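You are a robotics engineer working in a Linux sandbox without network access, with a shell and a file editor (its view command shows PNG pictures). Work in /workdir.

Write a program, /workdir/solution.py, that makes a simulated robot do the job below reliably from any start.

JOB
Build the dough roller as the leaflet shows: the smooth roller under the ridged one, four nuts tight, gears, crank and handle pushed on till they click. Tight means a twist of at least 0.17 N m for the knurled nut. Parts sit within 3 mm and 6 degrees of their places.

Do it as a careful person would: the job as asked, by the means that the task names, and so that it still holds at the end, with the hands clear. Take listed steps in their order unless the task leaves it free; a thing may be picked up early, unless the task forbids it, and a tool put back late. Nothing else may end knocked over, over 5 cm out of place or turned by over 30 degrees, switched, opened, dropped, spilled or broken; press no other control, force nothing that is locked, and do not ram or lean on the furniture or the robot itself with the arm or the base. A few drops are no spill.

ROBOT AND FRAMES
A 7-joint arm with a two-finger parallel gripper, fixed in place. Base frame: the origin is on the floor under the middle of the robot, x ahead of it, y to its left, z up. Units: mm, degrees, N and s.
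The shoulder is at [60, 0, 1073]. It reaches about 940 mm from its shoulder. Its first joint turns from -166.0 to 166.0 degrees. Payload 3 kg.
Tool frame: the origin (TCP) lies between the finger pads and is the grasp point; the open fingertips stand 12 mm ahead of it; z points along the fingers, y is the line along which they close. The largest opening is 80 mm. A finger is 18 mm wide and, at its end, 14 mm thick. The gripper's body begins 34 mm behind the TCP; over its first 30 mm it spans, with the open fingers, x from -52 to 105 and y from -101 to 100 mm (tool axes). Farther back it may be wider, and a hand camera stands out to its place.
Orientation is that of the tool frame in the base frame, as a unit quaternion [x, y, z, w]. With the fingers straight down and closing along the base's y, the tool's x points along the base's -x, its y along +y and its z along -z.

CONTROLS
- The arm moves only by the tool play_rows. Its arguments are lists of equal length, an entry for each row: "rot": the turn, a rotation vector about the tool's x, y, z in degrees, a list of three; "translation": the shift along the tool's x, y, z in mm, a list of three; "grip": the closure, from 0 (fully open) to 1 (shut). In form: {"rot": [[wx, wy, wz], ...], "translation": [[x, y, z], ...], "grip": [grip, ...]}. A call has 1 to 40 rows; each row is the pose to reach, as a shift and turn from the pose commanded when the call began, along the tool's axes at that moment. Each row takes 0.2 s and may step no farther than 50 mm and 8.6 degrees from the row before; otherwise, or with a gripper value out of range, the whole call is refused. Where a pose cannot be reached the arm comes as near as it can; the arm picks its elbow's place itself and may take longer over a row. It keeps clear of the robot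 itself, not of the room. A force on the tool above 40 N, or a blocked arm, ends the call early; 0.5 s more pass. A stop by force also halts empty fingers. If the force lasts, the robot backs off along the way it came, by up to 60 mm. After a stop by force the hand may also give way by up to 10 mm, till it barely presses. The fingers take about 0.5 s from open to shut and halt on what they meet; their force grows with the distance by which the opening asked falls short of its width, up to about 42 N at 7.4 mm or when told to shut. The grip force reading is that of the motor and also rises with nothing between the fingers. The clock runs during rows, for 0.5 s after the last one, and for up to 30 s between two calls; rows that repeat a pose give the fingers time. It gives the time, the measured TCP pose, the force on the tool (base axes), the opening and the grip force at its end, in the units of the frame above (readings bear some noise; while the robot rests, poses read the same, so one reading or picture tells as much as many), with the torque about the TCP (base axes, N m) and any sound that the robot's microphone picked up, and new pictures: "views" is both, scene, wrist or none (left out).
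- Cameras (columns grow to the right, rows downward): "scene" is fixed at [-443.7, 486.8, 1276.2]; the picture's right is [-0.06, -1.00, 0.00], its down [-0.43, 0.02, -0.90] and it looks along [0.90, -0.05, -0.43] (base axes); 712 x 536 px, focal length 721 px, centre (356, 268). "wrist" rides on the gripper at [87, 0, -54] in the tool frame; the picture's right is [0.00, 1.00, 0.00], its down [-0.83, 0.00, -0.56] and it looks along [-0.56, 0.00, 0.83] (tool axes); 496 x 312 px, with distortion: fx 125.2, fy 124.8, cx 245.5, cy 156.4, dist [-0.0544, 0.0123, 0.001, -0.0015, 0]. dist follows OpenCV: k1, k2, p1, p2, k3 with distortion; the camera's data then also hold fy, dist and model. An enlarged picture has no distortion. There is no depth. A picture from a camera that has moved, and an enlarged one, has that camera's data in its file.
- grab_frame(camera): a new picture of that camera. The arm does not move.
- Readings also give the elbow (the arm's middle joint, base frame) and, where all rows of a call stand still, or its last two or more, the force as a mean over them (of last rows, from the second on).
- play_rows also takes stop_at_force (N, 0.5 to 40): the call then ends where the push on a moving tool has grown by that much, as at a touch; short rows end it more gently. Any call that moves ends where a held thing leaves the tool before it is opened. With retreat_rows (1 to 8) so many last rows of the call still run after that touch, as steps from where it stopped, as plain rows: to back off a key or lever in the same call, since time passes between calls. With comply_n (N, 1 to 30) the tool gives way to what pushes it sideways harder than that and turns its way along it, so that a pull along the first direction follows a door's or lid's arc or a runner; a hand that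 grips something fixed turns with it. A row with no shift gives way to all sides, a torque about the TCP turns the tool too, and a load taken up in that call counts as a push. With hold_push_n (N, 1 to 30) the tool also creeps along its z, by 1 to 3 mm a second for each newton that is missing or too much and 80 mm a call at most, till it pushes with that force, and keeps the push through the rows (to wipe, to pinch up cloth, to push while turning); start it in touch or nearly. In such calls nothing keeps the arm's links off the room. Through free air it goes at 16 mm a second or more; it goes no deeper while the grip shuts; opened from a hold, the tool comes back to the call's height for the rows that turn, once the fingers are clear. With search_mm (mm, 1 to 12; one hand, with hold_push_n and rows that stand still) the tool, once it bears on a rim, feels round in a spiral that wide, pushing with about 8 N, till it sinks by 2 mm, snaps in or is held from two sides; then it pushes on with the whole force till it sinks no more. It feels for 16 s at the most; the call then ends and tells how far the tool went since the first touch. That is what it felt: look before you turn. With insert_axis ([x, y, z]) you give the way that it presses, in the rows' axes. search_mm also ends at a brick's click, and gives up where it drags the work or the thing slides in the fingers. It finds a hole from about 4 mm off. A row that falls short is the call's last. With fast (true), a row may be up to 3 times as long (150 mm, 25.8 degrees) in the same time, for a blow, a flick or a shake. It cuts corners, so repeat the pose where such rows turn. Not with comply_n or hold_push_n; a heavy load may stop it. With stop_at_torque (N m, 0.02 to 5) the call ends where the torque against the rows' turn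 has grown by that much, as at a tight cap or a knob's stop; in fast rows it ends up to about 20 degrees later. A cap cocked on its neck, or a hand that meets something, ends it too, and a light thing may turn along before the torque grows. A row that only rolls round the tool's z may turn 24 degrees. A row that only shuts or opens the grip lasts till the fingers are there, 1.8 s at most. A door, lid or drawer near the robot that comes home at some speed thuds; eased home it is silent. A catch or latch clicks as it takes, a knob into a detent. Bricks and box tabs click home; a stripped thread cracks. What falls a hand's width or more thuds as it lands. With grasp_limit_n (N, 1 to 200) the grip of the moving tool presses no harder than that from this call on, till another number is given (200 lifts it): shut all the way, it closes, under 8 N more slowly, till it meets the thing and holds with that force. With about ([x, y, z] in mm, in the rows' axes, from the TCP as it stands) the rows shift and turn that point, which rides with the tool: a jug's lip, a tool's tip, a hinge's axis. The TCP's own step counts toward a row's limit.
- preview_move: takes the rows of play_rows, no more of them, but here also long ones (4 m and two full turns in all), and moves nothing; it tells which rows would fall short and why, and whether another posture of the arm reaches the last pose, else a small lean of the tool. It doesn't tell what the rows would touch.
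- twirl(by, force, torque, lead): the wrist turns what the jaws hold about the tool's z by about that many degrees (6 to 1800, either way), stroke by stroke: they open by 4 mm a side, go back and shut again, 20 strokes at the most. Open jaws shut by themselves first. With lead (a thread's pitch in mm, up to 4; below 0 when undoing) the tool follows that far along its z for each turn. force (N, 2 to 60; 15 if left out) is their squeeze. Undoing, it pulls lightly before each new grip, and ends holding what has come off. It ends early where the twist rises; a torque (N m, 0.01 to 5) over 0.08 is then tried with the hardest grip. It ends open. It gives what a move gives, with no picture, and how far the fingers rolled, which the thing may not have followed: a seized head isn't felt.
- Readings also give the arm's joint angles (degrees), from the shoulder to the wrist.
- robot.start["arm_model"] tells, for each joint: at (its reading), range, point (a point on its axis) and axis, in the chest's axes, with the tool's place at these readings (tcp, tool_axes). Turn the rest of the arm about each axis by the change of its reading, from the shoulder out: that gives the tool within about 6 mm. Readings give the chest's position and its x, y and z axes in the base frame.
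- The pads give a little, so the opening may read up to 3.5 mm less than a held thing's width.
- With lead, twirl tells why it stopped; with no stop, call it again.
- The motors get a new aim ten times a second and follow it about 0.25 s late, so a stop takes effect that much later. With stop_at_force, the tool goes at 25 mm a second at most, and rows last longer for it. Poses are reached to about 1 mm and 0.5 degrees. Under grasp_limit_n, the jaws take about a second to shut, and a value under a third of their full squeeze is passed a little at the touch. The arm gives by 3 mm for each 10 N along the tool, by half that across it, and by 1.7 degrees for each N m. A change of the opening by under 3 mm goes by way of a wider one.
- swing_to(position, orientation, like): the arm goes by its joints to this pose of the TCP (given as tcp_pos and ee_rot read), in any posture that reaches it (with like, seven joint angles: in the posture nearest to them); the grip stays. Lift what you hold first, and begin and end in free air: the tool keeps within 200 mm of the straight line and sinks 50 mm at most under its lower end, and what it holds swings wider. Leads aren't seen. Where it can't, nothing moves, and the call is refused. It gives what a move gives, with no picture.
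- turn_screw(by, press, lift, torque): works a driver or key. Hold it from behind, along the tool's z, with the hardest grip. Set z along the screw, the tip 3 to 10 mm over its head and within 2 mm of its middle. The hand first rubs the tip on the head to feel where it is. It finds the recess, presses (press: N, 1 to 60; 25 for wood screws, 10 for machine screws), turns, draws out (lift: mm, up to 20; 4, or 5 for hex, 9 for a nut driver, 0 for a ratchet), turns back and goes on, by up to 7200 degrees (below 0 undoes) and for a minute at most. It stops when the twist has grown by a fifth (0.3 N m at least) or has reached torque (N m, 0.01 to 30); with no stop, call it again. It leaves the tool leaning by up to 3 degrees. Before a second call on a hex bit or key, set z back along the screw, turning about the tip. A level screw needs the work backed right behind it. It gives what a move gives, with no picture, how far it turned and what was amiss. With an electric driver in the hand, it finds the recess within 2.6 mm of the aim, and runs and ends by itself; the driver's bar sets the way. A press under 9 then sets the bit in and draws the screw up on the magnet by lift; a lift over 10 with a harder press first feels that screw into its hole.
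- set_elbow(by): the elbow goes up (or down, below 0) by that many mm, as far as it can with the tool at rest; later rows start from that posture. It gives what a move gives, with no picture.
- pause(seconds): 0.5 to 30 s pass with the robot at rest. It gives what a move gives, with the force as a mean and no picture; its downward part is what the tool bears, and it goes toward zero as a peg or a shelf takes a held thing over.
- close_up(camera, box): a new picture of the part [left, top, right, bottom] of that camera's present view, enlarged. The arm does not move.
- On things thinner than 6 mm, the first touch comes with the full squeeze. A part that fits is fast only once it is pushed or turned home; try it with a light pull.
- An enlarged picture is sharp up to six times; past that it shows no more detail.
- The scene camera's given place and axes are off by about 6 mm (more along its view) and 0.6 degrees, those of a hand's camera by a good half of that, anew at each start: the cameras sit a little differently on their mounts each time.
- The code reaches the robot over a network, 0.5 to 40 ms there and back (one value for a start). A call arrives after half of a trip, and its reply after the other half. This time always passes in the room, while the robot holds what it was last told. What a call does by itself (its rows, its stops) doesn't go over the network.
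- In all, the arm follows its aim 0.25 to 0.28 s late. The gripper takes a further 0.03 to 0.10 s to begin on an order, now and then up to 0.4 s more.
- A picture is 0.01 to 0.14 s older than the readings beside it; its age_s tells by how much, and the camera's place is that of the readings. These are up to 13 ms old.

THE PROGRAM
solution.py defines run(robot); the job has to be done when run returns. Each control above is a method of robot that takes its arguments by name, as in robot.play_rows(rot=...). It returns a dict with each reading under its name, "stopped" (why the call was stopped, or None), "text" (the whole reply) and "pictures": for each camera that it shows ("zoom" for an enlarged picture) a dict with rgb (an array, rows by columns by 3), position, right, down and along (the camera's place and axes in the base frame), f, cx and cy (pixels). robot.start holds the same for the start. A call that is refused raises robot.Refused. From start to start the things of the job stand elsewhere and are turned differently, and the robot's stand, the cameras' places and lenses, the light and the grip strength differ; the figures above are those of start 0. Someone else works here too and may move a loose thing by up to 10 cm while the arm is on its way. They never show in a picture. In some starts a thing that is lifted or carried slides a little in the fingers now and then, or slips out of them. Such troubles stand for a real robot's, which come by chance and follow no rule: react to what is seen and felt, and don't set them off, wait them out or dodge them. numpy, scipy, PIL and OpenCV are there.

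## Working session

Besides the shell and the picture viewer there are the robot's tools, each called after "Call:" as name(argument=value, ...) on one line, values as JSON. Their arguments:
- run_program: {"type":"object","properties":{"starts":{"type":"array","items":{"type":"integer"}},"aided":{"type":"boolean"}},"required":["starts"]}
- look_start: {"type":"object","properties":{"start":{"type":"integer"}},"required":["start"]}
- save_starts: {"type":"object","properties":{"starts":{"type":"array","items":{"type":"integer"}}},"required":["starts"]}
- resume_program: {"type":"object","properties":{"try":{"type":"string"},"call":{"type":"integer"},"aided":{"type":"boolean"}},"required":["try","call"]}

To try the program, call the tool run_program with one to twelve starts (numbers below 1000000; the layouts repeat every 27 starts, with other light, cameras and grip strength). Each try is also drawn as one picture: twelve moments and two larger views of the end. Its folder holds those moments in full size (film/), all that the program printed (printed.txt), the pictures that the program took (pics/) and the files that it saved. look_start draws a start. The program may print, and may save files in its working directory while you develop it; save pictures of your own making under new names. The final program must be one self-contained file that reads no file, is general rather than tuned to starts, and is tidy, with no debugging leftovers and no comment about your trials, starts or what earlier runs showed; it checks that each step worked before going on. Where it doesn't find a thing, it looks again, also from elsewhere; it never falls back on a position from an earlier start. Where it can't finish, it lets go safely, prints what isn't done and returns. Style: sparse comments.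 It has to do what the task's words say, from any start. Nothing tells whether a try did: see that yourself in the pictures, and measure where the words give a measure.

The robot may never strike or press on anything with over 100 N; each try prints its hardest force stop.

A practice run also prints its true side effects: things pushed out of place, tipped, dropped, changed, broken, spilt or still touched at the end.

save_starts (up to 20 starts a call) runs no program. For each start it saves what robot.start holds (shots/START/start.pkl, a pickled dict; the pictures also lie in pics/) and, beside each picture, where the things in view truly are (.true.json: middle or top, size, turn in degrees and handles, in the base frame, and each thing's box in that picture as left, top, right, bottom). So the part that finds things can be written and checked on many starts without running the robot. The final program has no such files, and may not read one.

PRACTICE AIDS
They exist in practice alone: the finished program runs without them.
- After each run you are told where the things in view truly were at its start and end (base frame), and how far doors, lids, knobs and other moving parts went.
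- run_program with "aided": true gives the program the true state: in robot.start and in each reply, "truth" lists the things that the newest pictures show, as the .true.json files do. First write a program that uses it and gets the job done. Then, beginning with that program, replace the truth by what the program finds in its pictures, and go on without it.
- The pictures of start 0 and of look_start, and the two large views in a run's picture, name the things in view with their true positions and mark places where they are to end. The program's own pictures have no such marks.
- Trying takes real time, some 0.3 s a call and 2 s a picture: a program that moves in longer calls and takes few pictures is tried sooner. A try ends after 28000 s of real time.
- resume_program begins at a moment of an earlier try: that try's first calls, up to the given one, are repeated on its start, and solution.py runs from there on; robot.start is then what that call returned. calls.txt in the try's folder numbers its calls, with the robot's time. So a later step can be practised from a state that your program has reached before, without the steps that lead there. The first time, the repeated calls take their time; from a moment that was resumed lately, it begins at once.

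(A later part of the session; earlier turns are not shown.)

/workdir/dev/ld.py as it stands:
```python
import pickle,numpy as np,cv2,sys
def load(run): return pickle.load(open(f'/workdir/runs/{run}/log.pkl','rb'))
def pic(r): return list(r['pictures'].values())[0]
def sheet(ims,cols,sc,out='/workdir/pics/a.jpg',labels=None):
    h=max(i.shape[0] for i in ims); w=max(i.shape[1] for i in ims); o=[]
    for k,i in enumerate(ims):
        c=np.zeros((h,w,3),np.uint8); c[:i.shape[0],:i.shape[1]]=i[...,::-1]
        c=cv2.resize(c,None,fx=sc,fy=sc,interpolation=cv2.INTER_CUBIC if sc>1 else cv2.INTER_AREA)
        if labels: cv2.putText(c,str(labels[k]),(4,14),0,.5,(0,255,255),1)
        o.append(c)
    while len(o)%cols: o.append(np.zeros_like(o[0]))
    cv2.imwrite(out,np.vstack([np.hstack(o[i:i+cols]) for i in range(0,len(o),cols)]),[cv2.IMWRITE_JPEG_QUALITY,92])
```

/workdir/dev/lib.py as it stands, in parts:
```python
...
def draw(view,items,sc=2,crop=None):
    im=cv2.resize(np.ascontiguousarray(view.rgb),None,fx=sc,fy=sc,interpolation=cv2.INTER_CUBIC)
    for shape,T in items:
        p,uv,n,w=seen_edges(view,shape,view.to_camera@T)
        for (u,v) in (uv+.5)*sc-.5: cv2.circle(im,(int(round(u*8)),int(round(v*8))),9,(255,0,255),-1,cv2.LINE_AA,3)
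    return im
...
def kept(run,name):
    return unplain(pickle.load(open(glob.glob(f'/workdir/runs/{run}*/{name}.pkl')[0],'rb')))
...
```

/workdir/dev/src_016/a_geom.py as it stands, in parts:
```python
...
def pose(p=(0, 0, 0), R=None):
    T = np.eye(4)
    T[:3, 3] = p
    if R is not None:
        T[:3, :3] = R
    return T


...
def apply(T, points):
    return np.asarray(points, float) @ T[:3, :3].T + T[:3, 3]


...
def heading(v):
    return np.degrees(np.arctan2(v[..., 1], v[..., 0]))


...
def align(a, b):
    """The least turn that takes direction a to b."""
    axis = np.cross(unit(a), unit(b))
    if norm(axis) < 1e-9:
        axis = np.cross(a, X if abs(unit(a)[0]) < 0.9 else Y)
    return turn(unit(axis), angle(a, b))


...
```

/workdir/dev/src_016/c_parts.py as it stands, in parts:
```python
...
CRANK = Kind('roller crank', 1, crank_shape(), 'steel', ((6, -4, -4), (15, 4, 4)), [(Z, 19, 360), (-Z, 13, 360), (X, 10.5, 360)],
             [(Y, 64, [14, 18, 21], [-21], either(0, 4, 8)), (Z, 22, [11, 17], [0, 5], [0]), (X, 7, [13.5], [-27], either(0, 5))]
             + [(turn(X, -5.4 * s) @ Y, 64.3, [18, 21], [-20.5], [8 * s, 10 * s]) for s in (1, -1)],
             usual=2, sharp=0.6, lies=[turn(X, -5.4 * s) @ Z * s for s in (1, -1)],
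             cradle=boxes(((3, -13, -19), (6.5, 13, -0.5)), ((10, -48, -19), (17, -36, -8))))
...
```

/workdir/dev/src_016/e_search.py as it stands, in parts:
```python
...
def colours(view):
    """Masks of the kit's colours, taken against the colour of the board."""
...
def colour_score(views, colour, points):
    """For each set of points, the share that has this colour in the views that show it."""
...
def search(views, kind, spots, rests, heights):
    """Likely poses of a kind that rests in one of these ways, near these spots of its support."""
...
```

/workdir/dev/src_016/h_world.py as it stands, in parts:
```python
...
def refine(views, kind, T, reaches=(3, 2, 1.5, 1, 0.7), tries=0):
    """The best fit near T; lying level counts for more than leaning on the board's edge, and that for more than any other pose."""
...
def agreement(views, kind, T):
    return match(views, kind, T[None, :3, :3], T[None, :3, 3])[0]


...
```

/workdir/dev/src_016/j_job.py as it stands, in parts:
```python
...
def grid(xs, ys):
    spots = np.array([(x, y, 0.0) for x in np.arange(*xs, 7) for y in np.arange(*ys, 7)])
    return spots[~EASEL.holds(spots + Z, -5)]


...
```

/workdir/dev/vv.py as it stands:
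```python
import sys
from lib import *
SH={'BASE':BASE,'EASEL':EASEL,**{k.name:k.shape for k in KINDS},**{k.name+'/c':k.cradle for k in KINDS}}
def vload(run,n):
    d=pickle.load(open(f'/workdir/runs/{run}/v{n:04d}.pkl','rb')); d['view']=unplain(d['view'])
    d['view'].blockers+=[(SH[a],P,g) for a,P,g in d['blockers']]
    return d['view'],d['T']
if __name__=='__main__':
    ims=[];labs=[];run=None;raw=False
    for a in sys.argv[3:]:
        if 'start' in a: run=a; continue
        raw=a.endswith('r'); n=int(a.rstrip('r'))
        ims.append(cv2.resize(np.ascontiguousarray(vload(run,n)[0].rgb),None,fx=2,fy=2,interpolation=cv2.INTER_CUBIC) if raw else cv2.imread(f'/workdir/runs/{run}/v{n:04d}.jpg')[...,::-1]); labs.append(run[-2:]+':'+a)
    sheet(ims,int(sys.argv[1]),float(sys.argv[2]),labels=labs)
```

```bash
cd /workdir/dev; python vv.py 2 0.6 016_start10 521r 534 534r 539r; sed -n 2455,2490p ../runs/016_start10/texts.txt | grep -E "^#|stopped|force" | cut -c1-220; n=$(grep -n "passed its limit" ../runs/016_start15/texts.txt | cut -d: -f1); for k in $n; do head -$k ../runs/016_start15/texts.txt | grep "^#" | tail -1 | cut -c1-200; done
```

```text
stopped in row 7: the force on the tool changed by as much as was asked; the commanded pose now lies on the row's line, as far along as the tool got
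#238 play_rows {'rot': (14, [0.0, 0.0, 0.0]), 'translation': (14, [-0.66, -0.07, 59.97]), 'grip': (14, 1.0), 'stop_at_force': 12, 'comply_n': 2}
wrist_force: [1.3, 0.3, -1.5]
grip_force: 37.0
stopped in row 3: the force on the tool changed by as much as was asked; the commanded pose now lies on the row's line, as far along as the tool got
#239 play_rows {'rot': (3, [0.0, 0.0, 0.0]), 'translation': (3, [0.0, 0.0, 0.0]), 'grip': (3, 1.0), 'hold_push_n': 10, 'insert_axis': [-0.011861627160933487, -0.003052767463170042, 0.9999249883925846], 'search_mm': 2.5}
wrist_force: [0.9, 0.1, 0.6]
mean force: [-0.66, -0.95, 3.97]
grip_force: 36.9
stopped in row 3: the force on the tool passed its limit at 40 N (the readings are from after the stop); the commanded pose is now the measured one
#240 play_rows {'rot': (3, [0.0, 0.0, 0.0]), 'translation': (3, [0.0, 0.0, 0.0]), 'grip': (3, 0.01)}
#67 play_rows {'rot': (23, [0.0, 0.0, 0.0]), 'translation': (23, [-0.0, -40.0, 0.01]), 'grip': (23, 1.0), 'hold_push_n': 7, 'insert_axis': [0.0, 0.0, 1.0]}
#543 play_rows {'rot': (3, [0.0, 0.0, 0.0]), 'translation': (3, [0.0, 0.0, 0.0]), 'grip': (3, 1.0)}
```

View /workdir/pics/a.jpg

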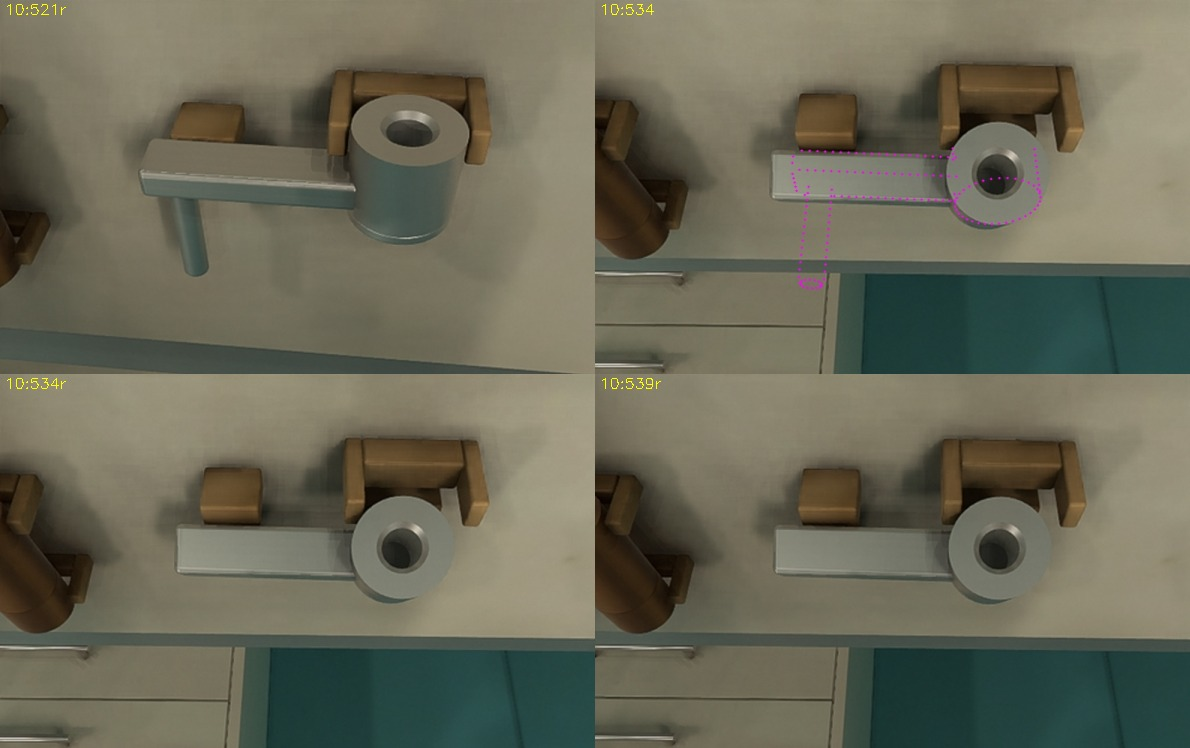

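```bash
cd /workdir/dev; cat > t23.py <<'E'
from lib import *
import lib,time
lib.note=lambda *a:None
d=kept('016_start10','round532'); views=d['views']; place=d['place']
spots=grid(place[0]+np.array([-170,170]),place[1]+np.array([-170,170]))
kind=CRANK; items=[]
for T in search(views,kind,spots,kind.rests,(0,-10)):
    fit=refine(views,kind,T,(3,2,1.5,1)); print('%.2f %.2f %.2f'%(agreement(views,kind,T),fit.share,agreement(views,kind,fit.T)),fit.T[:3,3],fit.T[2,:3],heading(fit.T[:3,1]),'from',T[:3,3],T[2,:3])
best=None
for x in (348,352,356):
  for y in (6,10):
    T=pose((x,y,11),align(CRANK.lies[0],Z))
    fit=refine(views,kind,T,(3,2,1.5,1)); print('true? %.2f %.2f'%(fit.share,agreement(views,kind,fit.T)),fit.T[:3,3],fit.T[2,:3],[colour_score([v],'steel',apply(fit.T,kind.paint)[None]) for v in views])
    best=max(best or fit,fit,key=lambda f:f.share)
ims=[draw(v,[(kind.shape,best.T)]) for v in views]+[cv2.resize(colours(v)['steel'].astype(np.uint8)*255,None,fx=2,fy=2)[...,None].repeat(3,2) for v in views]
sheet(ims,2,0.6)
E
python t23.py
```

```text
0.36 0.61 0.32 [342.1    7.67  19.  ] [-0.  0.  1.] 90.06700465017634 from [342.87   8.57  20.38] [-0.09  0.04  1.  ]
0.35 0.71 0.33 [354.26   8.98   0.  ] [1. 0. 0.] 91.40124824066942 from [356.88  10.35  -5.49] [ 0.99 -0.08 -0.07]
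0.31 0.64 0.35 [344.02  12.11  10.96] [-0.    0.09  1.  ] 85.55662954390603 from [345.6   13.78  10.55] [-0.02  0.04  1.  ]
0.27 0.48 0.21 [364.74   9.71  10.95] [ 0.    0.09 -1.  ] 100.27731551966284 from [365.62  13.48   4.92] [ 0.08  0.05 -1.  ]
0.22 0.51 0.15 [363.35 -40.1   -0.01] [ 1. -0.  0.] -86.47074533858198 from [365.56 -35.86  -9.43] [ 1.   -0.08  0.03]
0.21 0.52 0.21 [342.88  10.41  19.  ] [-0.  0.  1.] 64.0857347635599 from [343.95  11.61  19.95] [-0.03  0.07  1.  ]
0.20 0.48 0.20 [372.79 -35.1   10.95] [0.   0.09 1.  ] -96.25666307761179 from [372.12 -35.76  13.1 ] [-0.01 -0.04  1.  ]
0.19 0.54 0.14 [362.62 -35.73  -0.  ] [1. 0. 0.] -59.93714280185452 from [361.81 -35.68  -0.75] [ 1.   -0.02  0.03]
0.17 0.56 0.15 [363.18 -36.71  -0.  ] [ 1. -0. -0.] -55.96194780760934 from [364.58 -33.51 -10.3 ] [1.   0.01 0.  ]
0.17 0.48 0.15 [378.95 -34.54  10.94] [-0.    0.09  1.  ] -84.02379283684053 from [379.1  -32.84   7.59] [0.03 0.02 1.  ]
true? 0.44 0.21 [349.04   5.82  10.96] [0.   0.09 1.  ] [array([0.81]), array([0.74])]
true? 0.56 0.31 [348.63   9.79  10.95] [0.   0.09 1.  ] [array([0.91]), array([0.84])]
true? 0.48 0.17 [349.27   3.43  10.95] [-0.    0.09  1.  ] [array([0.64]), array([0.61])]
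true? 0.55 0.30 [349.25   9.27  10.95] [-0.    0.09  1.  ] [array([0.91]), array([0.81])]
true? 0.34 0.02 [357.6    6.98  10.95] [0.   0.09 1.  ] [array([0.27]), array([0.2])]
true? 0.36 0.06 [355.99  10.66  10.95] [-0.    0.09  1.  ] [array([0.51]), array([0.51])]
```

View /workdir/pics/a.jpg

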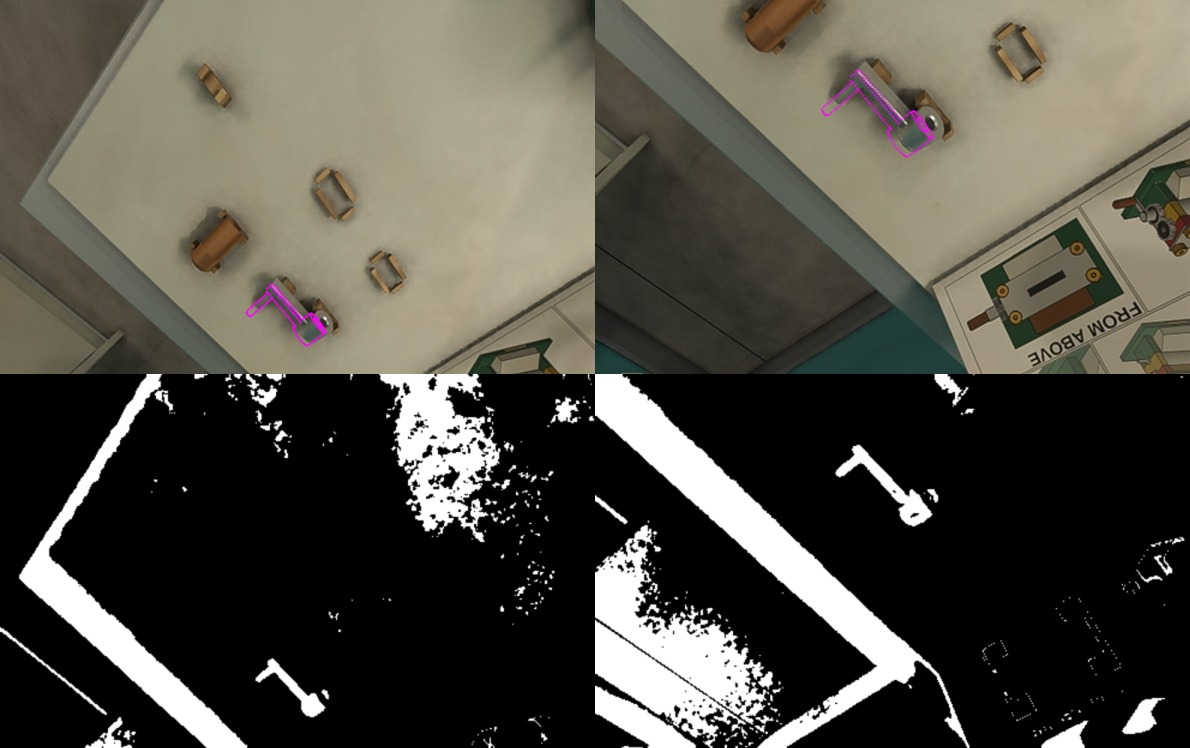

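```bash
cd /workdir/dev; grep -E "^\[([5-7][0-9]) " ../runs/016_start15/log.txt | cut -c1-190 | head -30; echo; grep -E "^\[(53[6-9]|54[0-9]|55[0-2]) " ../runs/016_start15/log.txt | cut -c1-190; grep -E "^\[(23[2-9]|24[0-2]) " ../runs/016_start10/log.txt | cut -c1-150
```

```text
[51 103 408] plan outlet ramp True 44.00 [-15.   0.  -3.] c0.2 tilt0 lean(-0.0 -0.0) spin44 z22 op59 sh0 | c0.6 tilt0 lean(+0.0 +0.0) spin-0 z38 op50 sh0 |
[53 110 413] go [-182.11   84.86   87.02] height 198.90 off (2.37 0.56) [ 38.  30.  14. 114. -12.  37.  60.] None
[54 110 418] look outlet ramp 0.82 0.91 moved [-0.76  0.85  0.01] [ 0.02 -0.01 -0.08]
[54 110 418] plan outlet ramp True 44.00 [-15.   0.  -3.] c0.2 tilt0 lean(+0.0 -0.0) spin44 z22 op59 sh0 | c0.6 tilt0 lean(+0.0 +0.0) spin-0 z38 op50 sh0 |
[56 117 423] at grasp [-0.79  0.38  0.8 ] [ 0.01  0.11 -0.15] None
[57 118 426] gripped 43.90 44.00 [-0.01 -0.13  0.29]
[59 120 429] hold outlet ramp 0.87 [ 0.28 -0.1  -0.81  0.09 -0.21  0.08] [0.39 0.17 0.6  0.69 0.8  0.42]
[59 120 430] fit c0.5 tilt1 lean(-0.0 +0.0) spin0 z38 op50 sh0 |
[60 123 433] go [-15.02 -47.6   63.98] height 203.98 off (244.95 41.23) [ 36.  17.  16. 114.  -6.  49.  59.] stopped in row 9: the held thing left the tool; the commanded pose is now the mea
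[61 125 434] TROUBLE the outlet ramp slipped out
[62 128 436] go [-172.99   55.14  260.  ] height 204.02 off (0.59 0.20) [ 30.   9.  23. 117.  -4.  55.   3.] None
[64 128 457]   found outlet ramp 1.30 [-176.66   92.56   26.61] [-0.04  0.99 -0.13]
[64 128 457]   stroke outlet ramp [-218.79   76.07   52.93] [20.   34.64  0.  ] 0 90
[65 142 463] go [-223.29   68.28   89.93] height 89.93 off (1.44 0.10) [ 31.  31.  26. 116. -21.  38. -35.] None
[66 146 467]   on it [ 0.24  0.   -2.94] [ 0.28 -0.23  0.55] 
[67 148 471]   stroked [ 2.64  4.39 -2.95] [ 0.43 -0.14  1.4 ] stopped in row 5: the force on the tool passed its limit at 40 n (the readings are from after the stop); the commanded pose is 
[69 151 473] TROUBLE the outlet ramp cannot be grasped as it seems to lie
[70 154 476] go [-176.66   64.79  260.  ] height 121.98 off (0.67 0.22) [ 29.  11.  23. 114.  -6.  56.   4.] None
[72 154 498]   found outlet ramp 1.30 [-174.07   96.86   24.95] [-0.  0.  1.]
[72 154 499] plan outlet ramp True 44.00 [-15.   0.  -3.] c0.2 tilt0 lean(-0.0 +0.0) spin46 z22 op59 sh0 | c0.6 tilt0 lean(+0.0 +0.0) spin-0 z38 op50 sh0 |
[73 171 506] go [-184.5    86.08   86.96] height 86.96 off (1.36 0.17) [ 40.  30.  12. 114. -10.  37.  59.] None
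[74 171 510] look outlet ramp 0.82 0.91 moved [-0.07  0.46  0.09] [-0.04 -0.06 -0.16]
[74 171 510] plan outlet ramp True 44.00 [-15.   0.  -3.] c0.2 tilt0 lean(+0.0 -0.0) spin46 z22 op59 sh0 | c0.6 tilt0 lean(+0.0 +0.0) spin-0 z38 op50 sh0 |
[76 177 514] at grasp [-0.15  0.48  0.48] [ 0.08 -0.05 -0.08] None
[77 179 518] gripped 43.60 44.00 [ 0.09 -0.16  0.04]
[79 181 523] hold outlet ramp 0.88 [ 0.81 -0.36 -0.8   0.07 -0.32 -0.03] [0.39 0.17 0.62 0.69 0.8  0.43]
[79 181 523] fit c0.8 tilt0 lean(-0.0 +0.0) spin-0 z38 op50 sh0 |

[537 1771 3266]   found roller crank 1.34 [332.83   9.69  19.01] [ 0. -0.  1.]
[537 1771 3275] plan roller crank False 64.30 [ 21.  -20.5  10. ] c1.9 tilt16 lean(+0.3 -0.1) spin2 z29 op79 sh0 | c0.8 tilt15 lean(+0.2 +0.2) spin45 z19 op79 sh0 |
[538 1783 3279] go [354.06  -4.34  93.73] height 93.73 off (0.65 0.37) [ 33.  44. -31.  98.  10.  38.  46.] None
[539 1783 3280] look roller crank 0.94 0.64 moved [-0.83  0.63 -0.  ] [-0.03  0.03 -0.04]
[539 1783 3281] plan roller crank True 64.00 [ 21. -21.   8.] c2.1 tilt15 lean(-0.3 -0.0) spin1 z27 op79 sh0 | c1.5 tilt47 lean(-0.3 +0.7) spin6 z62 op70 sh0 |
[540 1786 3282] go [353.33 -10.31  72.02] height 72.02 off (0.84 0.36) [ 12.  50. -16.  80.  25.  65.  31.] None
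[542 1789 3284] at grasp [-0.29  0.2  -0.28] [ 0.08  0.22 -0.04] None
[543 1790 3285] gripped 74.00 64.00 [1.2  0.89 2.18]
[546 1796 3288] go [354.68  -7.1  260.  ] height 79.33 off (1.07 0.19) [ 14.  28. -14.  88.   7.  64.  -4.] None
[548 1796 3290] TROUBLE the fingers did not get hold of the roller crank
[548 1796 3295] plan roller crank True 64.00 [ 21. -21.   8.] c2.9 tilt30 lean(-0.5 -0.0) spin-179 z27 op79 sh0 | c1.6 tilt33 lean(-0.5 +0.2) spin-176 z73 op70 sh0 |
[549 1806 3300] go [353.33 -10.3   92.02] height 92.02 off (0.94 0.19) [ -11.   57.   14.   65.    8.   82. -140.] None
[550 1806 3301] look roller crank 0.93 0.30 moved [ 2.41 -0.4  -0.15] [ 0.04 -0.    1.58]
[550 1806 3301] plan roller crank True 64.00 [ 21. -21.   8.] c5.5 tilt15 lean(-0.3 -0.0) spin2 z27 op79 sh0 | c1.5 tilt47 lean(-0.3 +0.7) spin6 z62 op70 sh0 |
[551 1812 3304] go [356.31 -10.16  71.85] height 71.85 off (0.48 0.24) [ 14.  50. -18.  80.  27.  66.  29.] None
[232 525 1103] go [-73.86  -0.04 217.52] height 228.52 off (1.99 0.39) [ 24.  20.  15. 109.  -7.  52. -93.] None
[233 525 1104] hold middle block 0.97 [-0.17  0.16 -0.27  0.07 -0.01 -0.02] [0.35 0.17 0.21 0.29 0.4  0.41]
[234 525 1104] base now 0.80 462 [ 0.32 -0.01 -0.04  0.15] [0.19 0.09 0.33 0.13]
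[236 528 1108]   before [-0.73 -0.27 85.67] 0.29 None
[237 530 1110]   at [-1.37  0.91 69.97] 0.38 [-0.07 -0.21  0.7 ] stopped in row 7: the force on the tool changed by as much as was asked; the commande
[238 531 1113]   remedy 1 [-1.16  0.7  68.57] [ 0.71  1.13 -1.5 ]
[239 549 1166]   at [0.07 0.54 4.27] 0.99 [ 0.21 -1.13  3.97] the tool went since the first touch: [0.5, -1.1, 0.0] | stopped in row 3: the force on t
[240 550 1171] released 80.30 [-0.03  0.2   0.28] 
[242 553 1174] base now 0.81 491 [ 0.5  -0.05 -0.12  0.12] [0.17 0.09 0.3  0.13]
```

```bash
cd /workdir/dev; cat ed.py; cat mock.py | head -120
```

```text
def sub(f,a,b):
    f='/workdir/dev/'+f; s=open(f).read(); assert s.count(a)==1,(f,a,s.count(a)); open(f,'w').write(s.replace(a,b))
def cut(f,a,b,new):
    f='/workdir/dev/'+f; s=open(f).read(); i=s.index(a); j=s.index(b,i) if b else len(s); open(f,'w').write(s[:i]+new+s[j:])
import sys,pickle,time,glob,traceback
from lib import *
import lib
G_=vars(lib)
run_name=sys.argv[1]; verbose=len(sys.argv)>2
s=int(run_name.split('start')[-1])
start=pickle.load(open(f'/workdir/shots/{s}/start.pkl','rb'))
things=pickle.load(open(f'/tmp/things_{run_name}.pkl','rb'))
d=pickle.load(open(f'/workdir/runs/{run_name}/survey.pkl','rb')); frame=d.get('kit',d.get('frame'))
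_state={'calls':0,'time':0.0}
def _fmt(a):
    if isinstance(a,(float,np.floating)): return '%.2f'%a
    if isinstance(a,(tuple,list)): return '('+' '.join(map(_fmt,a))+')'
    return str(a)
def note(*a):
    if verbose or a[0] in('hemmed','TROUBLE','swing','elbow','COLLIDE','SLOW') or (a[0]=='plan' and not a[2]): print('[%d %.0f]'%(_state['calls'],_state['time']),*map(_fmt,a))
def desc(c):
    t=c.tool
    return 'c%.1f tilt%.0f lean(%+.1f %+.1f) spin%.0f z%.0f op%.0f sh%.0f |'%(c.cost,angle(t[:3,2],-Z),t[0,2],t[1,2],spin_of(t),t[2,3],c.opening,c.short)
G_.update(_state=_state,note=note,desc=desc,show=lambda *a:None,tail=lambda a:'',DEV={'variant':0,'skip':()},dev_steps=lambda s:s,spoil=lambda k,g:g,probe=lambda *a:False)
class Refused(Exception): pass
class Robot:
    Refused=Refused
    def __init__(s):
        s.start=start; s.T=pose(start['tcp_pos'],Rotation.from_quat(start['ee_rot']).as_matrix()); s.w=80; s.next=0; s.b=None; s.cpu=time.process_time(); s.target=None; s.q=np.array(start['joint angles'])
    def reply(s,stopped=None,text=''):
        _state['calls']+=1
        dt=time.process_time()-s.cpu
        if dt>8: note('SLOW',dt)
        _state['time']+=min(dt,30)
        a=s.b.arm; q,room,_=a.kinematics.solve(a.to_frame@s.T); s.q=q[0]
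        if room[0]<0: note('COLLIDE','out of reach',room[0],(a.to_frame@s.T)[:3,3])
        s.cpu=time.process_time()
        return {'tcp_pos':s.T[:3,3].tolist(),'ee_rot':Rotation.from_matrix(s.T[:3,:3]).as_quat().tolist(),'grip_width':s.w,'wrist_force':[0,0,0],'moment':[0,0,0],'joint angles':s.q.tolist(),'stopped':stopped,'text':text,"joints allow a turn about the tool's z of":[121-s.q[6],-100]}
    def play_rows(s,rot,translation,grip,**o):
        t0=time.process_time()
        assert 1<=len(rot)<=40
        P=[s.T@pose(t,turn(r)) for r,t in zip(rot,translation)]
        for A,B in zip([s.T]+P,P):
            D=inv(A)@B; rv=rotvec(D)
            if norm(D[:3,3])>50 or (norm(rv)>8.6 and not(norm(rv[:2])<1e-3 and norm(rv)<24)): raise Refused('row %s %s'%(D[:3,3],rv))
        b=s.b; a=b.arm
        w=max(80*(1-grip[-1]),s.next if grip[-1]==1 else 0)
        if b.world.things:
            K=np.array([a.to_frame@T for T in P]); pts=b.world.points(b.held,s.target)
            r=hand_room(pts,K,w,w).min()
            if r<0.3 and 'stop_at_force' not in o and s.stop is None and traceback.extract_stack()[-4].name!='set_down': note('COLLIDE','hand',r,K[-1][:3,3],[f.name for f in traceback.extract_stack()[-7:-1]])
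            if b.held and not any(f.name in('advance','start_nut','click_on','pick','set_down') for f in traceback.extract_stack()):
                r=load_room(pts,K@inv(b.G),b.held.shape).min()
                if r<2: note('COLLIDE','load',b.held.kind.name,r,K[-1][:3,3],[f.name for f in traceback.extract_stack()[-7:-1]])
        s.w=w; _state['time']+=0.5+0.2*len(P)
        s.T=P[-1]; stopped=None; text=''
        if b.held and 'stop_at_force' in o and s.stop is not None:
            goal,way=s.stop; left=((a.to_frame@s.T)[:3,3]-goal[:3,3])@way
            if left<0: s.T=inv(a.to_frame)@shifted(a.to_frame@s.T,-left*way); stopped='force'; text='heard: snap' if o['stop_at_force']>7 else ''
        s.cpu+=time.process_time()-t0
        return s.reply(stopped,text)
    stop=None
    def twirl(s,**k):
        a=s.b.arm; T=a.to_frame@s.T; T[2,3]=max(T[2,3]-5,156); s.T=inv(a.to_frame)@T; _state['time']+=40
        return s.reply(text='stopped: the twist at the wrist rose to the torque asked for')
    def pause(s,**k): return s.reply()
    def close_up(s,**k):
        _state['calls']+=1; return {'pictures':{'zoom':start['pictures']['wrist']}}
    def grab_frame(s,**k): return {'pictures':{'wrist':start['pictures']['wrist']}}
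R=Robot()
def calibrate(arm): arm.rebase(frame)
def update(world,views,spots,heights=(0,-10),thorough=False):
    if not world.things:
        for n,T in things:
            k=[k for k in KINDS if k.name==n][0]
            world.things.append(Thing(k,T)); world.note_cradle(world.things[-1])
def best_fit(terms,loose,*a,**k):
    for v,sh,f in terms: f(np.zeros(len(loose)))
    return Fit(np.zeros(len(loose)),0.9,0.3,100,np.zeros(len(loose)))
G_.update(calibrate=calibrate,update=update,best_fit=best_fit,colour_score=lambda *a:[1.0],right_way_round=lambda v,k,T,t=0:T)
def wrap_method(cls,name,before,after=None):
    f=getattr(cls,name)
    def g(self,*a,**k):
        before(self,*a)
        try: return f(self,*a,**k)
        finally:
            if after: after()
    setattr(cls,name,g)
def b1(self,thing,choice): R.next=choice.width-0.7; R.target=thing
wrap_method(Handler,'pick',b1)
def b2(self,seat,goal,*a): R.stop=(goal,seat.way)
def a2(): R.stop=None
wrap_method(Builder,'start_nut',lambda self,goal:setattr(R,'stop',(goal,Z)),a2); wrap_method(Builder,'click_on',b2,a2)
wrap_method(Builder,'__init__',lambda self,r:setattr(R,'b',self))
t=time.time(); lib.run(R); print(run_name,'calls',_state['calls'],'time %.0f'%_state['time'],'real %.0f'%(time.time()-t),'built',len(R.b.world.built()))
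```

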